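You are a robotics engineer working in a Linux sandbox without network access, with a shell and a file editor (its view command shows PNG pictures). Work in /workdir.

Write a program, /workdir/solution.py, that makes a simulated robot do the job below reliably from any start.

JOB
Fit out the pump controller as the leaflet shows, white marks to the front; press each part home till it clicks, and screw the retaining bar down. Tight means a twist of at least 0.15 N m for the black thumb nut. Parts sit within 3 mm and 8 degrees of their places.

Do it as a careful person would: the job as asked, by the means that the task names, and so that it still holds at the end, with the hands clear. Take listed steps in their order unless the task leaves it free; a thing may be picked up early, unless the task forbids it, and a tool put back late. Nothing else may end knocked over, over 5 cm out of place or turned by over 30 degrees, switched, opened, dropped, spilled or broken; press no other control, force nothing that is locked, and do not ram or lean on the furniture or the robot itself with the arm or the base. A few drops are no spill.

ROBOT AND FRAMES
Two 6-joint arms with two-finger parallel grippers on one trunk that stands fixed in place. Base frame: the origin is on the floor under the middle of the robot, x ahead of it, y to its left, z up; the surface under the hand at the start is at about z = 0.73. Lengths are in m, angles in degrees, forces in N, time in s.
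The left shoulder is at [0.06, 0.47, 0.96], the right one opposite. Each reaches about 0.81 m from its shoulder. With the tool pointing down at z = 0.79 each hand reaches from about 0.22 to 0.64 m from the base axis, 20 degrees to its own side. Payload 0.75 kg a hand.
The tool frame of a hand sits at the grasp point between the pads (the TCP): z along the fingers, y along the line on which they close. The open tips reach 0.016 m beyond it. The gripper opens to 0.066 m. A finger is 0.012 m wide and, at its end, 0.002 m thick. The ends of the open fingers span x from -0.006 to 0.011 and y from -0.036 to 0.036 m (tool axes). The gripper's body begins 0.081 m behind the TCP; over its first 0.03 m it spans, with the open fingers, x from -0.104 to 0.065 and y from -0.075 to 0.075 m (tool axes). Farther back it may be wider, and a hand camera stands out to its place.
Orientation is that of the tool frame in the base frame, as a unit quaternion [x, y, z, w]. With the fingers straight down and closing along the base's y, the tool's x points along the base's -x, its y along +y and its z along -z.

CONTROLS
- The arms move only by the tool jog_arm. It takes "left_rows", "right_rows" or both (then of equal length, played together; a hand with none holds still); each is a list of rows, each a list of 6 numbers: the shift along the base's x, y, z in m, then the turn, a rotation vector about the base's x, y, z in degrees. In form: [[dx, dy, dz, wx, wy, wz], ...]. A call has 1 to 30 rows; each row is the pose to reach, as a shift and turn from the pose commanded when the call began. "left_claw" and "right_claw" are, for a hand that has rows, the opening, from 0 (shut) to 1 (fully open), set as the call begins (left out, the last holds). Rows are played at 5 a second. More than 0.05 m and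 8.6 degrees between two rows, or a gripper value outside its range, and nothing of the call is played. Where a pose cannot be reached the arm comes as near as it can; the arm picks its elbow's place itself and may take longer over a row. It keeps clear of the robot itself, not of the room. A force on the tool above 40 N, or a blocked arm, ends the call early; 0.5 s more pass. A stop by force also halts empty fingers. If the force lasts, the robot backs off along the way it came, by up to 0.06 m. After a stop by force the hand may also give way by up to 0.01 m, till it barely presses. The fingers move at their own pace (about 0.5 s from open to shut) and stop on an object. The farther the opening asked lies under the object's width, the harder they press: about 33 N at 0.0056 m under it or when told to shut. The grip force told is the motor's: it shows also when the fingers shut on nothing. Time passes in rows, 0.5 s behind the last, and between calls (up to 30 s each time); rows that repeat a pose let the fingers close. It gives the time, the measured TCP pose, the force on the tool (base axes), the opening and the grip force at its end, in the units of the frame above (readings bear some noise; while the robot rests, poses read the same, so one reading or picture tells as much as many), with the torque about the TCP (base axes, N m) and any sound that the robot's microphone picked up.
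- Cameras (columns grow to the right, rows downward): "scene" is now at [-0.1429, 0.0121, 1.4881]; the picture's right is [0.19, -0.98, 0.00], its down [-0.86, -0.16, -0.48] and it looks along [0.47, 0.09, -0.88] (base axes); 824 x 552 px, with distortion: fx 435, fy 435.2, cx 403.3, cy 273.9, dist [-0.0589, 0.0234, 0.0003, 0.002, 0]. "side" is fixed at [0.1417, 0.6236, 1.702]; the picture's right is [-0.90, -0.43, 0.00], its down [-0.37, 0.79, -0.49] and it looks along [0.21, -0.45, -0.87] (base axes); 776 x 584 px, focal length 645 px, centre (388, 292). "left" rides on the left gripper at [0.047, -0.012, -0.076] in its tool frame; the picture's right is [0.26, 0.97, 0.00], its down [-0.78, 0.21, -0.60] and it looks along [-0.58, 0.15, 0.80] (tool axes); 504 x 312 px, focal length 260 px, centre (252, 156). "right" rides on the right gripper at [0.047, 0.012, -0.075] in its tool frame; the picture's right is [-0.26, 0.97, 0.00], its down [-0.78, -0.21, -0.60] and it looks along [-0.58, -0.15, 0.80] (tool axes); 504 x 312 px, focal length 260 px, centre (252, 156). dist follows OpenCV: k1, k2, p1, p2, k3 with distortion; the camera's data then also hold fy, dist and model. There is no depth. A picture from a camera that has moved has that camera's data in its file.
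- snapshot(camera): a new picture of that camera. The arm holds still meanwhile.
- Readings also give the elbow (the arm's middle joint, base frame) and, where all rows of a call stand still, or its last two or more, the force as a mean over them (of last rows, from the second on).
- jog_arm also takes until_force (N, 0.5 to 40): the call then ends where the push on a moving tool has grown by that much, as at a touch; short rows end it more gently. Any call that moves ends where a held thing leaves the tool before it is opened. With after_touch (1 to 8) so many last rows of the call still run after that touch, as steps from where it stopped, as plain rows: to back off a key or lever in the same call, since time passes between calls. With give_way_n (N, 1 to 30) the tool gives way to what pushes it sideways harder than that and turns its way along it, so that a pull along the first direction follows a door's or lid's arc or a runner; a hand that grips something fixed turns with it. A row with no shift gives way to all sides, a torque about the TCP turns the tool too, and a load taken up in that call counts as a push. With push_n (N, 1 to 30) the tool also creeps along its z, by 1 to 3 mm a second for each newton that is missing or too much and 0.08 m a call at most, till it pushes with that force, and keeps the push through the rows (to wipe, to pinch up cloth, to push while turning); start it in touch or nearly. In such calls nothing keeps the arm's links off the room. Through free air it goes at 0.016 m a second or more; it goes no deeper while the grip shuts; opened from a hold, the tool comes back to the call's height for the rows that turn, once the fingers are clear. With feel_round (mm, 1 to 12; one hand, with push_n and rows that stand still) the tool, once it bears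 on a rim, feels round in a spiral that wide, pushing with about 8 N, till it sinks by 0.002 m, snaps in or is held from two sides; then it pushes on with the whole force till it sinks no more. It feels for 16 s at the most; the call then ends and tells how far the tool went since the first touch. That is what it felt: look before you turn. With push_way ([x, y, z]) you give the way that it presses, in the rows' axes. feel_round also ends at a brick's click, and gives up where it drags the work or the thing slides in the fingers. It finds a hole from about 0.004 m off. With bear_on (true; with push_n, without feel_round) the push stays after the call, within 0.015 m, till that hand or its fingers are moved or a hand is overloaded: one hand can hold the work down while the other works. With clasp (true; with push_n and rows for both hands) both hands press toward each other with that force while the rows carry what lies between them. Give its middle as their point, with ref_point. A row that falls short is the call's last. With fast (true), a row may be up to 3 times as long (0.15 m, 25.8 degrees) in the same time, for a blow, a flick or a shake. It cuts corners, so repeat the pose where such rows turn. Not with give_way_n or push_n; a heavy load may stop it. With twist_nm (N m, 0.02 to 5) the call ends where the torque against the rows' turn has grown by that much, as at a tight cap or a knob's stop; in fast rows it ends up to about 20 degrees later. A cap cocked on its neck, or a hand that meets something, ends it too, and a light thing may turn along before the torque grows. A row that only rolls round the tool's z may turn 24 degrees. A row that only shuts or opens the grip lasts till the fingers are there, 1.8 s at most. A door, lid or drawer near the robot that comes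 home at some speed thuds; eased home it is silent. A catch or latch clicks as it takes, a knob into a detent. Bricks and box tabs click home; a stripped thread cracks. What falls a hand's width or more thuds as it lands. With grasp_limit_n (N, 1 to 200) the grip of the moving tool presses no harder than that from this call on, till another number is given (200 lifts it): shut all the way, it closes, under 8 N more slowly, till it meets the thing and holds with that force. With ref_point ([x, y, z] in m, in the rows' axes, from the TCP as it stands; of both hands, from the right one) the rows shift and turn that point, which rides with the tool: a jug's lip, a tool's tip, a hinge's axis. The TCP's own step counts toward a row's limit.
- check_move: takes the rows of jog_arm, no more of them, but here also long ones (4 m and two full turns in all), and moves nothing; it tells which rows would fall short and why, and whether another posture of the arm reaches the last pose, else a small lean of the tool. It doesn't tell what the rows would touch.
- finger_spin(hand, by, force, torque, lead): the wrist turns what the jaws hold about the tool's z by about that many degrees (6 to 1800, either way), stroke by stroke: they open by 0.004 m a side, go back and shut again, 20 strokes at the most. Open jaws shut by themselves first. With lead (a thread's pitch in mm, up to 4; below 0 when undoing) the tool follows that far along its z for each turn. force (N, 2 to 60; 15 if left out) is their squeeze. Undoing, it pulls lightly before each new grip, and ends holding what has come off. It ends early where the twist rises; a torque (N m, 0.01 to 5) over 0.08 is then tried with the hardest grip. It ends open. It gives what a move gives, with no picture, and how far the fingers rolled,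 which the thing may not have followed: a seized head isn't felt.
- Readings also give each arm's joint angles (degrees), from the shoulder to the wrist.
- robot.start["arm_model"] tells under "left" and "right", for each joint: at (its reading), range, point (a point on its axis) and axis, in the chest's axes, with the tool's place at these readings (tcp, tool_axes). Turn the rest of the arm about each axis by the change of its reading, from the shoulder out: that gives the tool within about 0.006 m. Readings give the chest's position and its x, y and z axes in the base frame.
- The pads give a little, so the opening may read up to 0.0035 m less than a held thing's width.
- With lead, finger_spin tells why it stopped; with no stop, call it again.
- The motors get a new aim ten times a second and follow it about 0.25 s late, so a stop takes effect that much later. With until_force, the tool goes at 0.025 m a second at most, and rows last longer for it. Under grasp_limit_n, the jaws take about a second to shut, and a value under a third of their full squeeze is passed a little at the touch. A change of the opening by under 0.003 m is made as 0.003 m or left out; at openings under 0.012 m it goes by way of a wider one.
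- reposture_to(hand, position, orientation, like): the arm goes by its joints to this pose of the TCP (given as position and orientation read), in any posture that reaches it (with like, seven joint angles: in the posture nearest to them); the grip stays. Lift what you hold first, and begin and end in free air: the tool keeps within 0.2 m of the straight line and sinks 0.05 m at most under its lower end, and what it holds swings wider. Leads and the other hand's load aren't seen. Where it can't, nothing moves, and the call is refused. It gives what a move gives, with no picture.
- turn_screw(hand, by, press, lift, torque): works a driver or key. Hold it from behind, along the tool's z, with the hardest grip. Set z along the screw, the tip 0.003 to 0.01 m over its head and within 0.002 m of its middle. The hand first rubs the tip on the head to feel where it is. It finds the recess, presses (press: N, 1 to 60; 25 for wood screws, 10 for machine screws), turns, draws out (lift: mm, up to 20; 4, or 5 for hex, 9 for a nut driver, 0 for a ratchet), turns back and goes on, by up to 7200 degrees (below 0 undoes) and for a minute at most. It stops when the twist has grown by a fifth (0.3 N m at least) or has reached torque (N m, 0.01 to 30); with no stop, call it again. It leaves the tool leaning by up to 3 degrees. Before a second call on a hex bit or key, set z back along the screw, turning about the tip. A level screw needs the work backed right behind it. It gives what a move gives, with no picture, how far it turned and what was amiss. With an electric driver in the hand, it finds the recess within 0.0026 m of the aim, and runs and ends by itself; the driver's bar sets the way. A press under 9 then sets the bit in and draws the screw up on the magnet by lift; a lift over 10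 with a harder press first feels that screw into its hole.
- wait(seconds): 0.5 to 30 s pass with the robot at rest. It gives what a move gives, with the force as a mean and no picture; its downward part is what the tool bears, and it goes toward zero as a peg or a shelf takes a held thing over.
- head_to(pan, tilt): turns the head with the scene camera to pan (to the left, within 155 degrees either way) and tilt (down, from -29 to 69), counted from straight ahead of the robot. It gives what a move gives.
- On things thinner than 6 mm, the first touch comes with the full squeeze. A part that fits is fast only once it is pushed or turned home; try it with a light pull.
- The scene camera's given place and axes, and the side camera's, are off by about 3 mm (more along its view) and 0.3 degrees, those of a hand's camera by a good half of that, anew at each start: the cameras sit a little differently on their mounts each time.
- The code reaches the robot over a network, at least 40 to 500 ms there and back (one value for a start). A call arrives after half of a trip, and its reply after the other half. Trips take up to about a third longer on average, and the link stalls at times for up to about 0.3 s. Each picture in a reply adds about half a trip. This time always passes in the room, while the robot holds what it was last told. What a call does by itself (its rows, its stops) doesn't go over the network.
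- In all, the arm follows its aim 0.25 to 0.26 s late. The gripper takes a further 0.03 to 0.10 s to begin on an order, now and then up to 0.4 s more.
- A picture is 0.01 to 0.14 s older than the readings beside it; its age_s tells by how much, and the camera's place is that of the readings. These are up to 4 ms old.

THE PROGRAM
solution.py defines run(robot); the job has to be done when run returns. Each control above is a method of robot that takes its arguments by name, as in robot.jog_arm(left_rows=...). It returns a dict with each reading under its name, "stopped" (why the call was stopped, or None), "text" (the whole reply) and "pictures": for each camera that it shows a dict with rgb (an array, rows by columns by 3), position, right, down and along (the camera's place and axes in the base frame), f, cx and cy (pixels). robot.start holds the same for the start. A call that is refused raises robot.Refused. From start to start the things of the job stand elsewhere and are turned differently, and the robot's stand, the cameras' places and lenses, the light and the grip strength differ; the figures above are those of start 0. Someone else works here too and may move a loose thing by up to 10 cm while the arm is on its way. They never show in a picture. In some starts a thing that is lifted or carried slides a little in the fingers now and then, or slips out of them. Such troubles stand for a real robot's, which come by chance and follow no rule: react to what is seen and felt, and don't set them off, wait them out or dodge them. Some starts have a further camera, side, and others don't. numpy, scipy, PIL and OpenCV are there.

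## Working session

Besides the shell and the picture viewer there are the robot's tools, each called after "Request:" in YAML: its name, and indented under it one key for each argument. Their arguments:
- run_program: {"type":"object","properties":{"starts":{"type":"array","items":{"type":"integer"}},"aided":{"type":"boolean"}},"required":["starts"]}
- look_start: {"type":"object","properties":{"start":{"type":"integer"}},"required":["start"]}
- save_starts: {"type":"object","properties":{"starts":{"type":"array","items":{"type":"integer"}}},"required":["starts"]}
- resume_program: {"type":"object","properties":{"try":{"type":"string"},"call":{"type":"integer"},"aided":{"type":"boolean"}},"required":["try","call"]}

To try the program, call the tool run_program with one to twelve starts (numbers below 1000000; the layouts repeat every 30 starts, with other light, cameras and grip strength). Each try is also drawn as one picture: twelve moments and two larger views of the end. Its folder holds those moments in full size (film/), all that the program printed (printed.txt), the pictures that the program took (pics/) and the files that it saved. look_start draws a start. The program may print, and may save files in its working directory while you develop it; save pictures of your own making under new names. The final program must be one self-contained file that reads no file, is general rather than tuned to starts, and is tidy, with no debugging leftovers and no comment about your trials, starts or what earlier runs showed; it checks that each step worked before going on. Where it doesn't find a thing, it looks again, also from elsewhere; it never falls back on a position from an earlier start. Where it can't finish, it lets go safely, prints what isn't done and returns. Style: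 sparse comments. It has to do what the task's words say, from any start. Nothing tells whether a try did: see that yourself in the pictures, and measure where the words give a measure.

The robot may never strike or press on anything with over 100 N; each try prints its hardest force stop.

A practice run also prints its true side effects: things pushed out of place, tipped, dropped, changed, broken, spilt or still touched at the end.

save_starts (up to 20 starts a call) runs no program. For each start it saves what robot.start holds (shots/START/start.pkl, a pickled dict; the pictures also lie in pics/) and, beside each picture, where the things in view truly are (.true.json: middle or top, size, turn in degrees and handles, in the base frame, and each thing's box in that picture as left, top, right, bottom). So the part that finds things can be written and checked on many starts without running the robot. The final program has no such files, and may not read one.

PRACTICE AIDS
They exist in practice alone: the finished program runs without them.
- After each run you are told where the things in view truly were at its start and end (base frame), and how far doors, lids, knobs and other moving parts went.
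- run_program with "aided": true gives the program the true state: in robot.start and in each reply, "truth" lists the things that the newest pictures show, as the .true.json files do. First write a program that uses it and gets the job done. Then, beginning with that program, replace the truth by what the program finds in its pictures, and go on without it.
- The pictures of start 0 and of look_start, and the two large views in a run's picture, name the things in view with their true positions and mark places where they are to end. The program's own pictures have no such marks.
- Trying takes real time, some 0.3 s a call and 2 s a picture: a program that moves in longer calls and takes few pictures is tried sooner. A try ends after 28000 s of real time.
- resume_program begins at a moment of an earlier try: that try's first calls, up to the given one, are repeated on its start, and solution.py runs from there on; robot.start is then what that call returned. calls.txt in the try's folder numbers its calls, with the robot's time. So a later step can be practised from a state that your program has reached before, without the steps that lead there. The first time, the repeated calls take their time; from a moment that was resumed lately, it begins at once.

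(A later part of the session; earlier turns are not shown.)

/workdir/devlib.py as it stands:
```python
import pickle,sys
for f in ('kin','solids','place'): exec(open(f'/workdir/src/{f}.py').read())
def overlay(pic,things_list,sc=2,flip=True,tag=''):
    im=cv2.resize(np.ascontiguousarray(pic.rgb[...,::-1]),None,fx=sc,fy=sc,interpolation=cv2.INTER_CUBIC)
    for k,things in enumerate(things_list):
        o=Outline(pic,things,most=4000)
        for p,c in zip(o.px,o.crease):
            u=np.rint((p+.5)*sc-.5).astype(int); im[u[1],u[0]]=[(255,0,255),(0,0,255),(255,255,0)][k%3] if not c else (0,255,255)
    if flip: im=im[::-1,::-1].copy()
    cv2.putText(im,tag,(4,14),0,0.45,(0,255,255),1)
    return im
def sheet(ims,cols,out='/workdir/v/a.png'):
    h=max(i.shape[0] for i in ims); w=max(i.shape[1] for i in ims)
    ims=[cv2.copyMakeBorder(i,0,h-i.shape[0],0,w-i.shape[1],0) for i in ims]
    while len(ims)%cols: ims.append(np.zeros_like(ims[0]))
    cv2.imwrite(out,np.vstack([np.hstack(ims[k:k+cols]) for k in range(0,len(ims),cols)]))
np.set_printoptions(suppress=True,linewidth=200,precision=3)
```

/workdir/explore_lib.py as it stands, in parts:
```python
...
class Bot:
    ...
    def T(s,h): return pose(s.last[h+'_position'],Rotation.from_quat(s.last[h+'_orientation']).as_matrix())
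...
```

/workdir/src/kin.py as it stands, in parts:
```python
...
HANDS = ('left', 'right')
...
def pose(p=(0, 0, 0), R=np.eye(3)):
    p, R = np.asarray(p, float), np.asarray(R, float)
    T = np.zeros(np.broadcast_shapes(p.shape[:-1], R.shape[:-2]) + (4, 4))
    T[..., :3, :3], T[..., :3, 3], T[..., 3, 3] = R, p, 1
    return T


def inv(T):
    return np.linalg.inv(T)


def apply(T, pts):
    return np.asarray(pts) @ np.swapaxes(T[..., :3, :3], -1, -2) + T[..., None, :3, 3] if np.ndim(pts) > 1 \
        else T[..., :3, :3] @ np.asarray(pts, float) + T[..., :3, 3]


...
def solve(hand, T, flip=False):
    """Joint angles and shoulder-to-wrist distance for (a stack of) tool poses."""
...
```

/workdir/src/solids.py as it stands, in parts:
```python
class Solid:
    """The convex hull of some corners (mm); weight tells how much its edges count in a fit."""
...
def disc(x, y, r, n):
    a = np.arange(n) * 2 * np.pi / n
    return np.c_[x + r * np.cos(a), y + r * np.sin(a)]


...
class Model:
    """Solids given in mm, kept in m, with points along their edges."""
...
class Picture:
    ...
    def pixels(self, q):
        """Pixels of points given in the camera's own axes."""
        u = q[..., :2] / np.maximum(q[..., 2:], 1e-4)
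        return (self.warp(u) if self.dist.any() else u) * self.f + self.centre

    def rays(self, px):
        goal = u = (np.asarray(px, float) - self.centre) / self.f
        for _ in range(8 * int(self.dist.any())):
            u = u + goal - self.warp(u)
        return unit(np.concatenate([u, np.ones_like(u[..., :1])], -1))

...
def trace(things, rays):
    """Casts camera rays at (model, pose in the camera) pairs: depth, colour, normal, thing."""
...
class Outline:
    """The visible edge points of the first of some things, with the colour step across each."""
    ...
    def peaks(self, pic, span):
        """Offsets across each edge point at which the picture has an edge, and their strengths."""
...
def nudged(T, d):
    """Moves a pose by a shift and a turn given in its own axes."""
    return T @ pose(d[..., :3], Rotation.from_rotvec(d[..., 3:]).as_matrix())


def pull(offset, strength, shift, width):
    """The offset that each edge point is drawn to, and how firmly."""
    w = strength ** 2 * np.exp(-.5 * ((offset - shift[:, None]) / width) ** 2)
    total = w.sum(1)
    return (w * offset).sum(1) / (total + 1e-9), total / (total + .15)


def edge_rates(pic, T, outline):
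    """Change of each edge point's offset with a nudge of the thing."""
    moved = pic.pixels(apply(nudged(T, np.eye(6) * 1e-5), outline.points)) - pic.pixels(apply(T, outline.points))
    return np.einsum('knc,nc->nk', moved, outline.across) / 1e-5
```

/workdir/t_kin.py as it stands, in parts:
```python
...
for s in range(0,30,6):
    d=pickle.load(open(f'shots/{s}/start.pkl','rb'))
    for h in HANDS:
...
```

View /workdir/v/a.png

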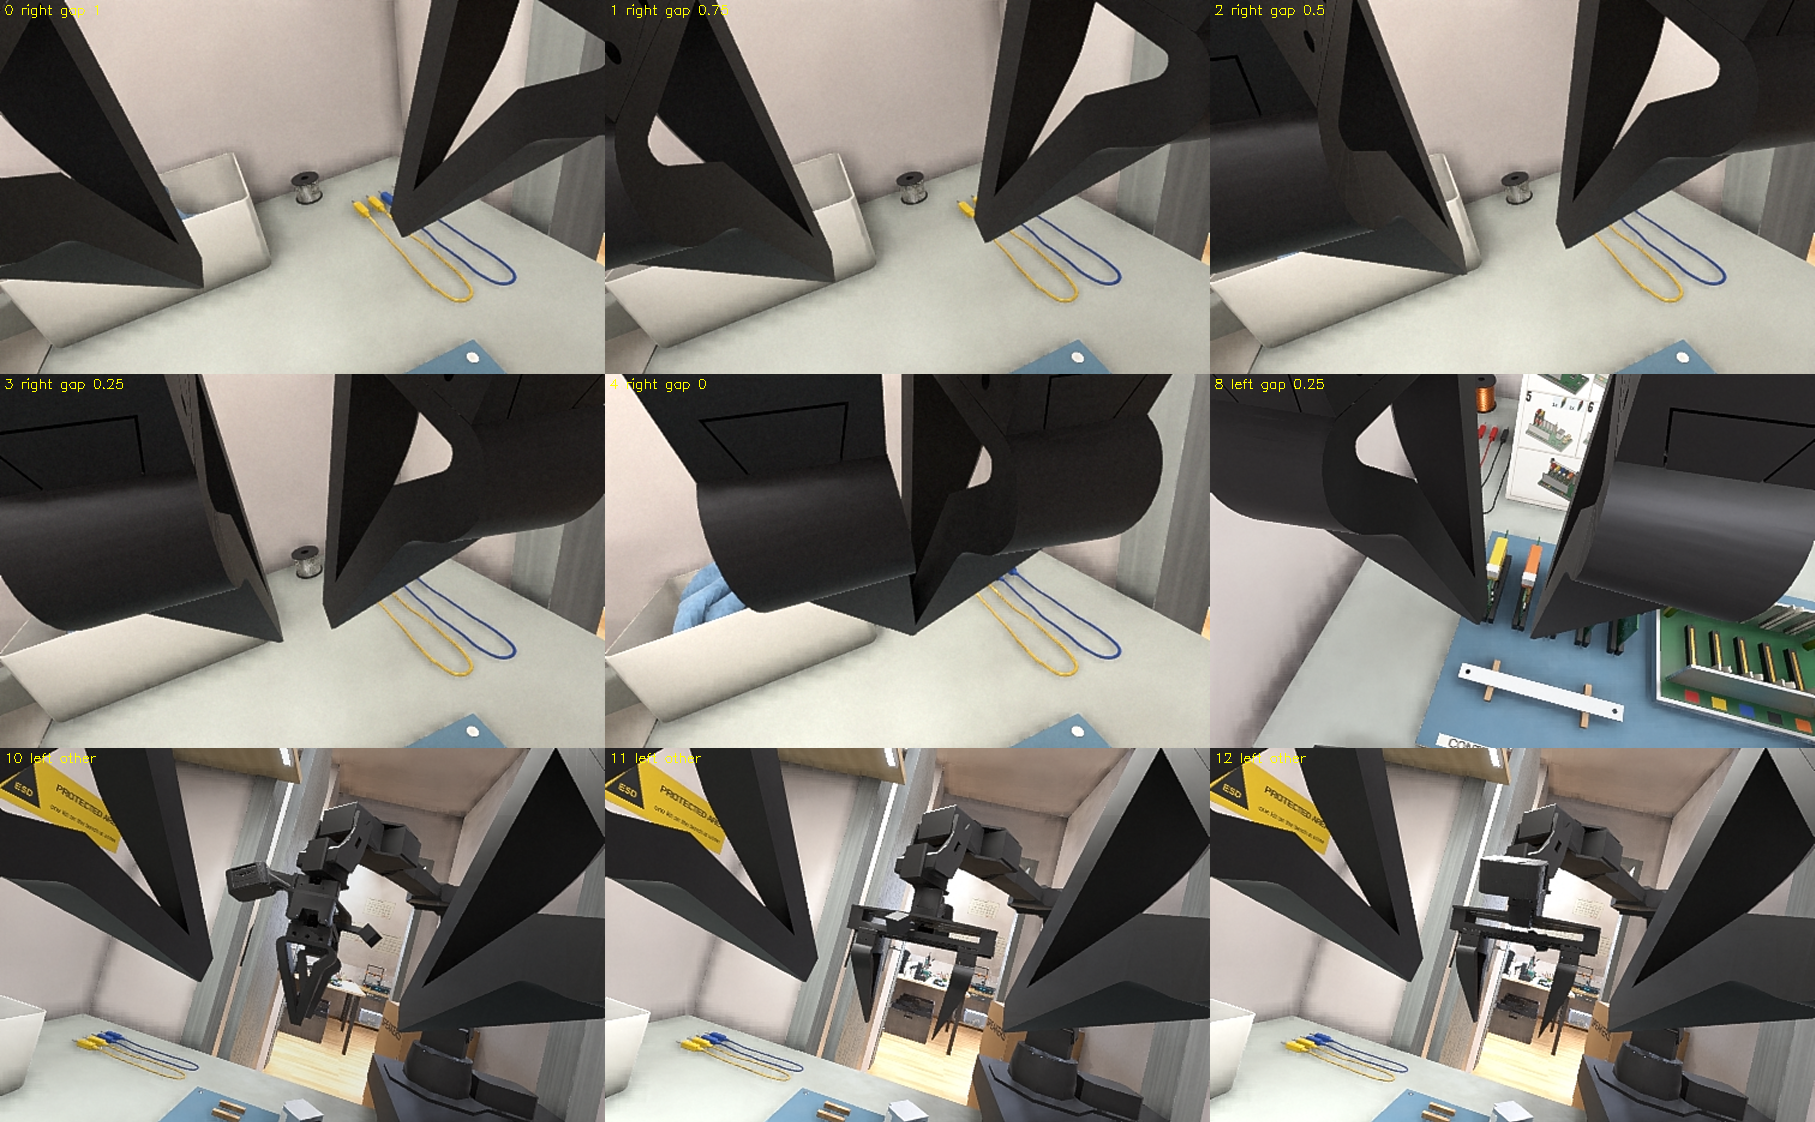

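```bash
cd /workdir && cat > t.py <<'E'
from devlib import *
D2=pickle.load(open('runs/005_start0/pics.pkl','rb'))[:10]
def Tr(r,h): return pose(r[h+'_position'],Rotation.from_quat(r[h+'_orientation']).as_matrix())
def finger_solids(gap):
    blade = [(x, y, z) for x, z, thick in ((-2.9, 17.2, 1), (8.1, 17.2, 1), (21.7, -42, 19), (-11, -55, 19)) for y in (0, thick)]
    root = [(x, y, z) for x, z in list(disc(22.5, -51, 8.5, 10)) + [(-22, -60), (-22, -81), (22, -81)] for y in (0, 21)]
    return [Solid([(x, s * (gap * 500 + y), z) for x, y, z in part], (40,40,42), weight) for s in (-1, 1) for part, weight in ((blade, 1), (root, 1))]
ims=[]
for d in D2:
    p=Picture(d); h=d['cam']; T=inv(p.told)@Tr(d['read'],h); M=Model(finger_solids(d['read'][h+'_finger_gap']))
    ims.append(overlay(p,[[(M,T)]],1.2))
sheet([ims[k] for k in (0,1,2,3,4,7)],3)
E
python t.py
```

```text
(no output)
```

View /workdir/v/a.png

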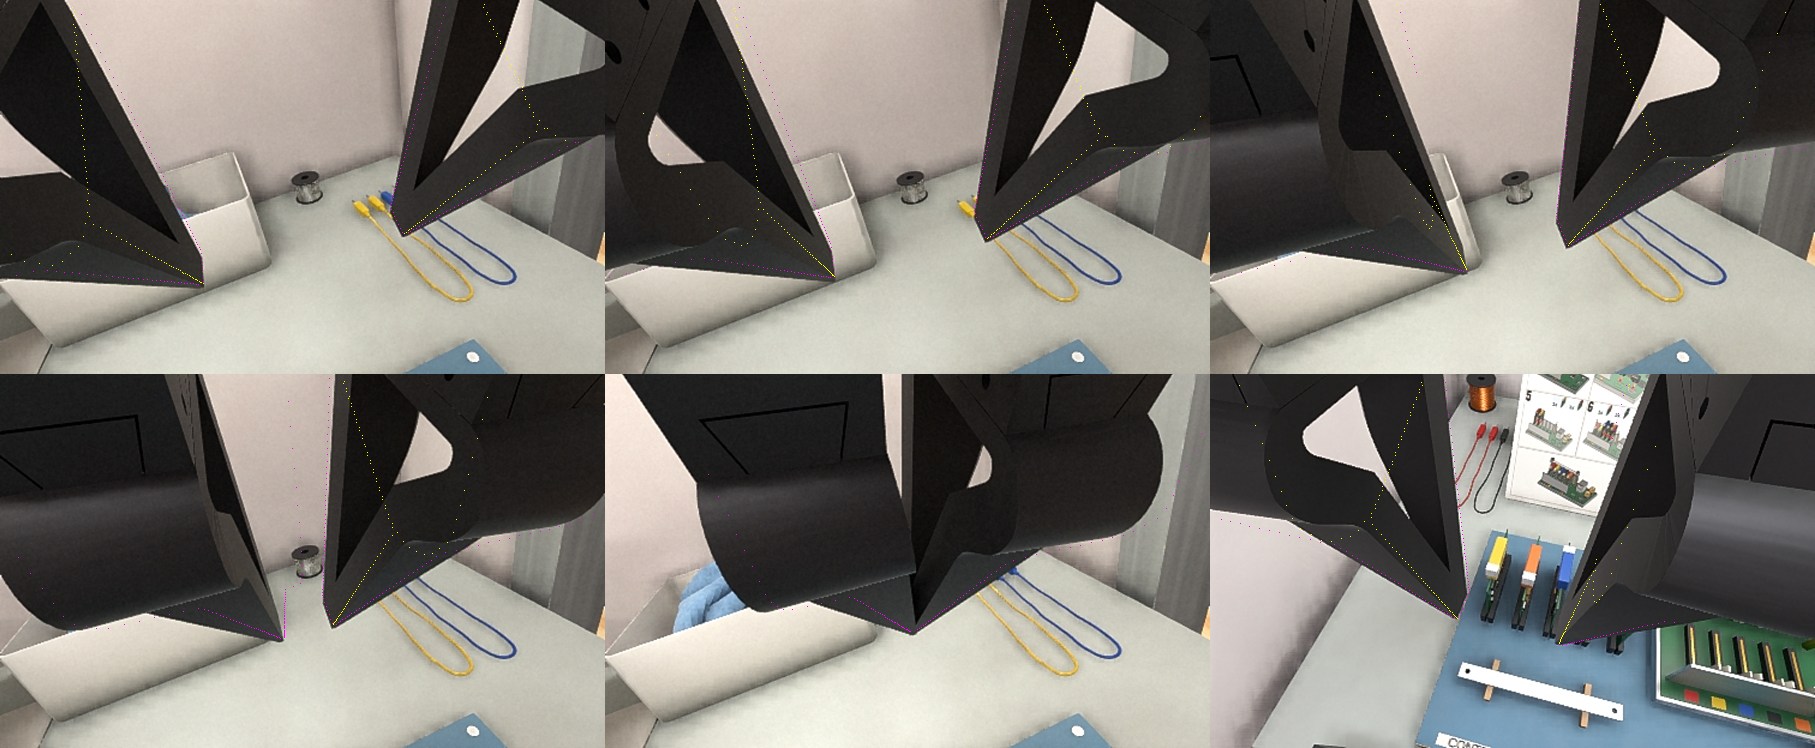

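```bash
cd /workdir && cat > fg2.py <<'E'
from devlib import *
from scipy.optimize import minimize
D2=pickle.load(open('runs/005_start0/pics.pkl','rb'))[:10]
def Tr(r,h): return pose(r[h+'_position'],Rotation.from_quat(r[h+'_orientation']).as_matrix())
P=dict(xa=8.1,xb=-2.9,zt=17.2,t0=1.,xk=20,yk=2.,xk2=21.7,t1=19,xc=-11,yc=.1,kx=22.5,kz=-51,kr=8.5,ky0=4,ky1=21,bx=22,by0=4,by1=21,y0=0.)
def fingers(p,gap):
    g=type('g',(),p)
    blade=[(g.xa,g.y0,g.zt),(g.xb,g.y0,g.zt),(g.xa,g.t0,g.zt),(g.xb,g.t0,g.zt),(g.xk,g.yk,-42),(g.xk2,g.t1,-42),(g.xc,g.yc,-55),(g.xc,20,-55)]
    root=[(x,y,z) for x,z in disc(g.kx,g.kz,g.kr,12) for y in (g.ky0,g.ky1)]+[(x,y,-78) for x in (g.bx,-10) for y in (g.by0,g.by1)]
    return [Solid([(x,s*(gap/2+y),z) for x,y,z in part],(40,40,42)) for s in (-1,1) for part in (blade,root)]
pics=[Picture(d) for d in D2]; gaps=[d['read'][d['cam']+'_finger_gap']*1000 for d in D2]
T0=[inv(p.told)@Tr(d['read'],d['cam']) for p,d in zip(pics,D2)]
def sil(p,T,S):
    m=np.zeros((312*2,504*2),'u1')
    for s in S:
        q=apply(T,s.corners/1000); px=(p.pixels(q)+.5)*2-.5
        cv2.fillConvexPoly(m,cv2.convexHull(np.rint(np.clip(px,-2e4,2e4)*16).astype('i4')),255,shift=4)
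    return m>0
dark=[]
for p in pics:
    g=cv2.resize(p.rgb.max(2),None,fx=2,fy=2); m=(g<110).astype('u1')
    n,l,st,_=cv2.connectedComponentsWithStats(cv2.morphologyEx(m,cv2.MORPH_OPEN,np.ones((5,5))))
    dark.append(np.isin(l,[k for k in range(1,n) if st[k,4]>20000]))
names=list(P); x0=np.r_[[P[n] for n in names],np.zeros(6)]
hs=[int(d['cam']=='left') for d in D2]
def mount(x,k): return nudged(T0[k],np.r_[x[len(names)+3*hs[k]:][:3]/1000,0,0,0])
ker=np.ones((25,25),'u1'); zone=None
def cost(x):
    p=dict(zip(names,x)); c=0
    for k in range(5):
        try: m=sil(pics[k],mount(x,k),fingers(p,gaps[k]))
        except Exception: return 1e9
        c+=(dark[k]&~m).sum()+(m&~filled[k]).sum()
    return c+((x-x0)**2).sum()*5+(x[-6:-3]**2).sum()*200
filled=[]
for d in dark:
    n,l,st,_=cv2.connectedComponentsWithStats((~d).astype('u1')); big=np.argsort(-st[1:,4])[:1]+1
    keep=[k for k in range(1,n) if st[k,4]>25000]
    filled.append(~np.isin(l,keep))
rng=np.random.default_rng(0); x=x0.copy(); sig=np.full(len(x),1.5); import time; t=time.time()
C=np.diag(sig**2)
for it in range(70):
    S=rng.multivariate_normal(x,C,60); c=np.array([cost(s) for s in S]); e=S[np.argsort(c)[:15]]
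    C=.85*C+.15*(e-x).T@(e-x)/15; x=e.mean(0)
print(cost(x0),cost(x),time.time()-t,{n:round(float(v),1) for n,v in zip(names,x)},x[-6:])
p=dict(zip(names,x))
sheet([overlay(pics[k],[[(Model(fingers(p,gaps[k]),.5),mount(x,k))]],1.2) for k in (0,1,2,3,4,7)],3)
E
python fg2.py
```

```text
207026.0 109689.79201998343 43.42190670967102 {'xa': 10.0, 'xb': -0.1, 'zt': 16.6, 't0': 2.7, 'xk': 27.1, 'yk': 4.6, 'xk2': 23.2, 't1': 24.0, 'xc': -23.4, 'yc': 6.3, 'kx': 24.6, 'kz': -46.8, 'kr': 4.9, 'ky0': 6.1, 'ky1': 25.3, 'bx': 17.5, 'by0': 4.5, 'by1': 22.5, 'y0': -0.2} [-1.522  0.503  0.621  0.58   0.921 -0.658]
```

View /workdir/v/a.png

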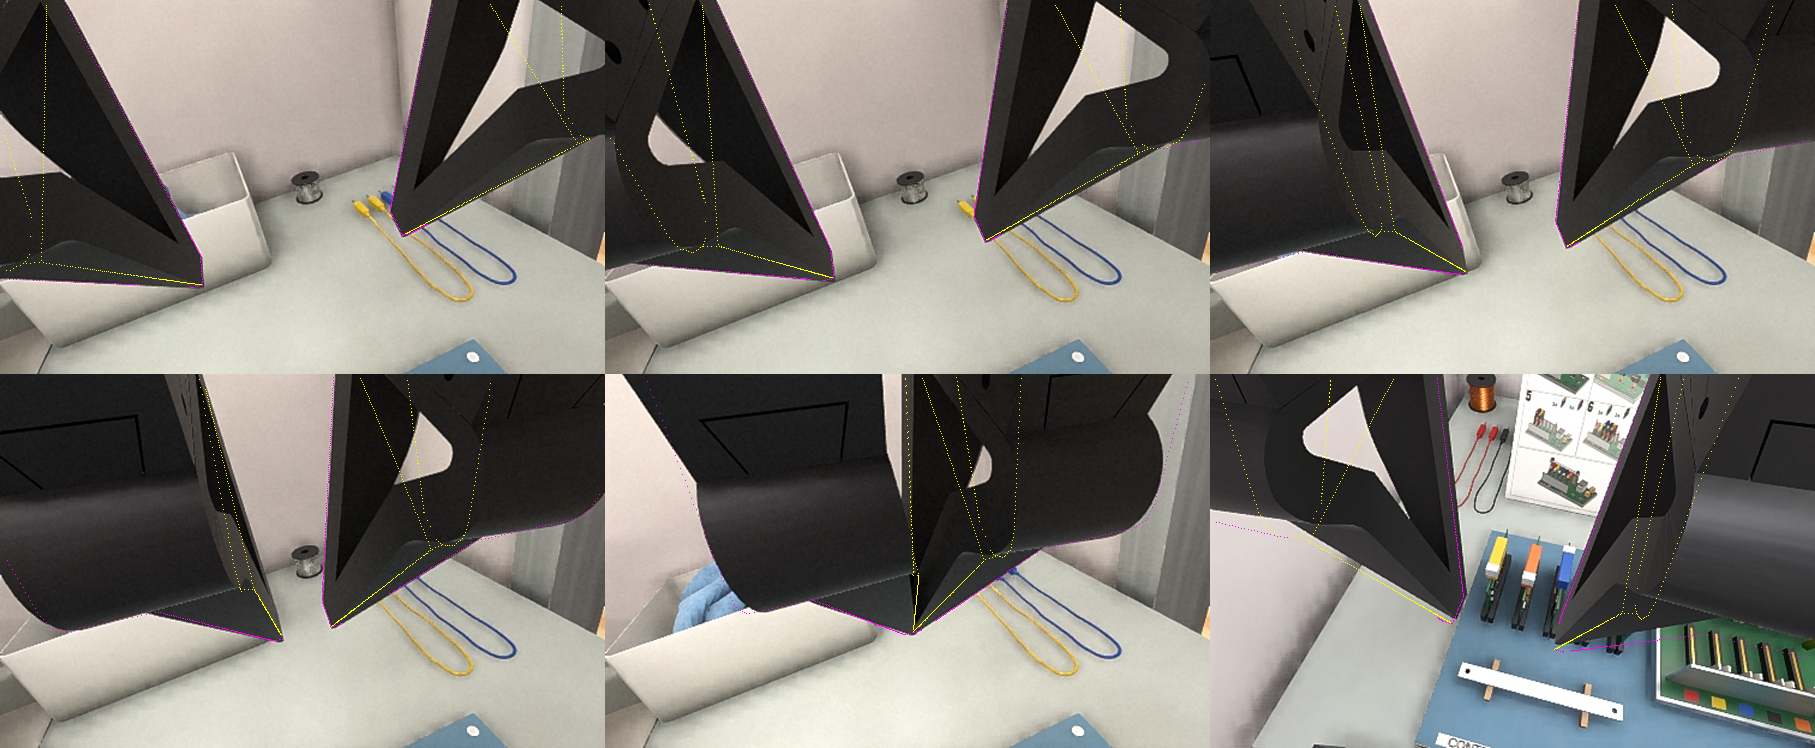

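```bash
cd /workdir && cat > fg.py <<'E'
from devlib import *
D2=pickle.load(open('runs/005_start0/pics.pkl','rb'))[:10]
def Tr(r,h): return pose(r[h+'_position'],Rotation.from_quat(r[h+'_orientation']).as_matrix())
pics=[];Ts=[];H=[];G=[];grp=[]
for s in range(30):
    d=pickle.load(open(f'shots/{s}/start.pkl','rb'))
    for i,h in enumerate(HANDS):
        p=Picture(d['pictures'][h]); pics.append(p); Ts.append(inv(p.told)@Tr(d,h)); H.append(h); G.append(65.9); grp.append(2*s+i)
for d in D2:
    h=d['cam']; p=Picture(d); pics.append(p); Ts.append(inv(p.told)@Tr(d['read'],h)); H.append(h); G.append(d['read'][h+'_finger_gap']*1000); grp.append(HANDS.index(h))
T0=[inv(np.mean([inv(T) for T,g in zip(Ts,H) if g==h],0)) for h in HANDS]
T0=[pose(T[:3,3],Rotation.from_matrix(T[:3,:3]).as_matrix()) for T in T0]
for T in T0: print((inv(T)[:3,3]*1000).round(2),Rotation.from_matrix(inv(T)[:3,:3]).as_quat().round(5).tolist())
P={'xa': 10.0, 'xb': -0.1, 'zt': 16.6, 't0': 2.7, 'xk': 27.1, 'yk': 4.6, 'xk2': 23.2, 't1': 24.0, 'xc': -23.4, 'yc': 6.3, 'y0': -0.2}
def fingers(p,gap):
    g=type('g',(),p)
    blade=[(g.xa,g.y0,g.zt),(g.xb,g.y0,g.zt),(g.xa,g.t0,g.zt),(g.xb,g.t0,g.zt),(g.xk,g.yk,-42),(g.xk2,g.t1,-42),(g.xc,g.yc,-55),(g.xc,20,-55)]
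    root=[(x,y,z) for x,z in disc(24.6,-46.8,5,8) for y in (6.1,25.3)]+[(x,y,-78) for x in (17.5,-10) for y in (4.5,22.5)]
    return [Solid([(x,s*(gap/2+y),z) for x,y,z in part],(40,40,42),w) for s in (-1,1) for part,w in ((blade,1),(root,0))]
d=np.zeros((60,6)); L=np.diag([1/.0015**2]*3+[1/.003**2]*3)*25; free=list(P); P0=dict(P)
for rnd in range(8):
    span=(12,12,8,5,4,3,2,2)[rnd]; Ms={}; obs=[]
    for g in set(G):
        M=Model(fingers(P,g)); dC=[]
        for n in free:
            Q=dict(P); Q[n]+=.01; dC.append((np.vstack([s.corners for s in fingers(Q,g)])/1000-M.corners)/.01)
        Ms[g]=M,np.array(dC)
    for k,p in enumerate(pics):
        M,dC=Ms[G[k]]; T=nudged(T0[grp[k]%2],d[grp[k]]); o=Outline(p,[(M,T)])
        o.step[:]=np.where(np.isfinite(trace([(M,T)],p.rays(o.px+o.across))[0]),-80,80)[:,None]
        off,st=o.peaks(p,span); J=edge_rates(p,T,o); e=M.ends[o.index]; a=M.along[o.index][:,None]
        obs.append((off,st,J,np.einsum('knc,nc->nk',dC[:,e[:,0]]*(1-a)+dC[:,e[:,1]]*a,J[:,:3]),~o.crease))
    n=len(free); x=np.zeros(n+360)
    for width in np.geomspace(span/1.5,max(.7,span/4),5):
        Hh=np.zeros((n+360,n+360)); g=np.zeros(n+360); Hh[:n,:n]=np.eye(n)*3; g[:n]=-3*np.array([P[k]-P0[k] for k in free]); ww=[]
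        for i in range(60): s=slice(n+6*i,n+6*i+6); Hh[s,s]=L; g[s]=-L@d[i]
        for k,(off,st,J,Gm,keep) in enumerate(obs):
            i=np.r_[np.arange(n),n+6*grp[k]+np.arange(6)]; A=np.c_[Gm,J]
            e,w=pull(off,st,A@x[i],width); w=w*keep; Hh[np.ix_(i,i)]+=A.T@(A*w[:,None]); g[i]+=A.T@(w*e); ww.append(w.sum()/keep.sum())
        x=np.linalg.solve(Hh,g)
    for k,v in zip(free,x): P[k]+=v
    d+=x[n:].reshape(60,6)
    print({k:round(float(v),2) for k,v in P.items()},d.mean(0)*1000,d.std(0)*1000,np.mean(ww))
print(d[:2]*1000,d[18:20]*1000,np.round(ww,2))
sheet([overlay(pics[k],[[(Ms[G[k]][0],nudged(T0[grp[k]%2],d[grp[k]]))]],1.2,tag=str(k)) for k in (0,19,62,63,67,68)],3)
E
python fg.py
```

```text
[ 47.14 -12.39 -75.88] [-0.24921, -0.19178, 0.57881, 0.7524]
[ 47.27  12.59 -75.51] [-0.19177, -0.24914, 0.7523, 0.57896]
{'xa': 8.47, 'xb': -1.16, 'zt': 15.59, 't0': 2.14, 'xk': 25.44, 'yk': 4.45, 'xk2': 21.49, 't1': 24.43, 'xc': -26.51, 'yc': 6.92, 'y0': -0.08} [-0.041  0.026 -0.002 -0.044  0.006 -0.065] [1.248 0.911 1.995 0.611 0.398 0.664] 0.7744875217241844
{'xa': 8.73, 'xb': -1.02, 'zt': 15.09, 't0': 1.59, 'xk': 24.81, 'yk': 4.25, 'xk2': 20.51, 't1': 25.85, 'xc': -26.04, 'yc': 6.63, 'y0': -0.27} [-0.044  0.019 -0.073 -0.032  0.007 -0.01 ] [1.442 0.959 1.797 0.41  0.288 0.557] 0.8205954615591885
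{'xa': 8.74, 'xb': -0.98, 'zt': 14.97, 't0': 1.55, 'xk': 24.61, 'yk': 4.12, 'xk2': 20.68, 't1': 24.95, 'xc': -25.71, 'yc': 6.48, 'y0': -0.24} [-0.043  0.03  -0.02   0.004  0.006 -0.029] [1.459 0.968 1.796 0.3   0.214 0.542] 0.8127141047320596
{'xa': 8.77, 'xb': -0.98, 'zt': 14.94, 't0': 1.53, 'xk': 24.42, 'yk': 4.1, 'xk2': 20.66, 't1': 24.93, 'xc': -25.73, 'yc': 6.5, 'y0': -0.21} [-0.043  0.037 -0.015  0.009  0.006 -0.051] [1.454 0.966 1.747 0.259 0.196 0.509] 0.7951433552843857
{'xa': 8.79, 'xb': -0.96, 'zt': 14.92, 't0': 1.55, 'xk': 24.91, 'yk': 4.18, 'xk2': 20.55, 't1': 25.24, 'xc': -25.7, 'yc': 6.48, 'y0': -0.21} [-0.041  0.037 -0.012 -0.004  0.006 -0.033] [1.451 0.966 1.685 0.253 0.176 0.468] 0.7847284882582136
{'xa': 8.77, 'xb': -1.02, 'zt': 14.99, 't0': 1.57, 'xk': 24.81, 'yk': 4.41, 'xk2': 20.72, 't1': 24.82, 'xc': -25.81, 'yc': 6.52, 'y0': -0.2} [-0.042  0.005 -0.007 -0.015  0.006 -0.026] [1.432 0.993 1.504 0.246 0.155 0.365] 0.7614585789114531
{'xa': 8.75, 'xb': -1.05, 'zt': 15.1, 't0': 1.55, 'xk': 25.03, 'yk': 4.14, 'xk2': 20.66, 't1': 25.04, 'xc': -25.87, 'yc': 6.53, 'y0': -0.2} [-0.042 -0.014 -0.012  0.009  0.006 -0.056] [1.395 1.01  1.434 0.223 0.154 0.349] 0.7625090757029912
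{'xa': 8.74, 'xb': -1.07, 'zt': 15.14, 't0': 1.54, 'xk': 24.99, 'yk': 4.11, 'xk2': 20.69, 't1': 24.96, 'xc': -25.89, 'yc': 6.54, 'y0': -0.19} [-0.042 -0.017 -0.013  0.007  0.006 -0.047] [1.389 1.011 1.437 0.229 0.149 0.346] 0.7620804236461521
[[-1.407  0.913  2.845  0.295  0.332  0.335]
 [-0.274  0.428  3.183 -0.413  0.25  -0.323]] [[ 1.822 -0.751 -1.01  -0.277 -0.213  0.144]
 [ 1.688  1.213 -1.161  0.334 -0.334 -0.16 ]] [0.74 0.81 0.5  0.81 0.78 0.81 0.75 0.79 0.83 0.82 0.81 0.79 0.58 0.79 0.79 0.81 0.82 0.78 0.6  0.8  0.69 0.78 0.77 0.8  0.7  0.76 0.78 0.78 0.68 0.82 0.81 0.8  0.7  0.66 0.8  0.81 0.79 0.8  0.7
 0.84 0.6  0.84 0.76 0.82 0.71 0.8  0.83 0.84 0.71 0.79 0.85 0.8  0.65 0.85 0.7  0.82 0.79 0.82 0.59 0.79 0.84 0.85 0.84 0.8  0.75 0.72 0.77 0.71 0.64 0.63]
```

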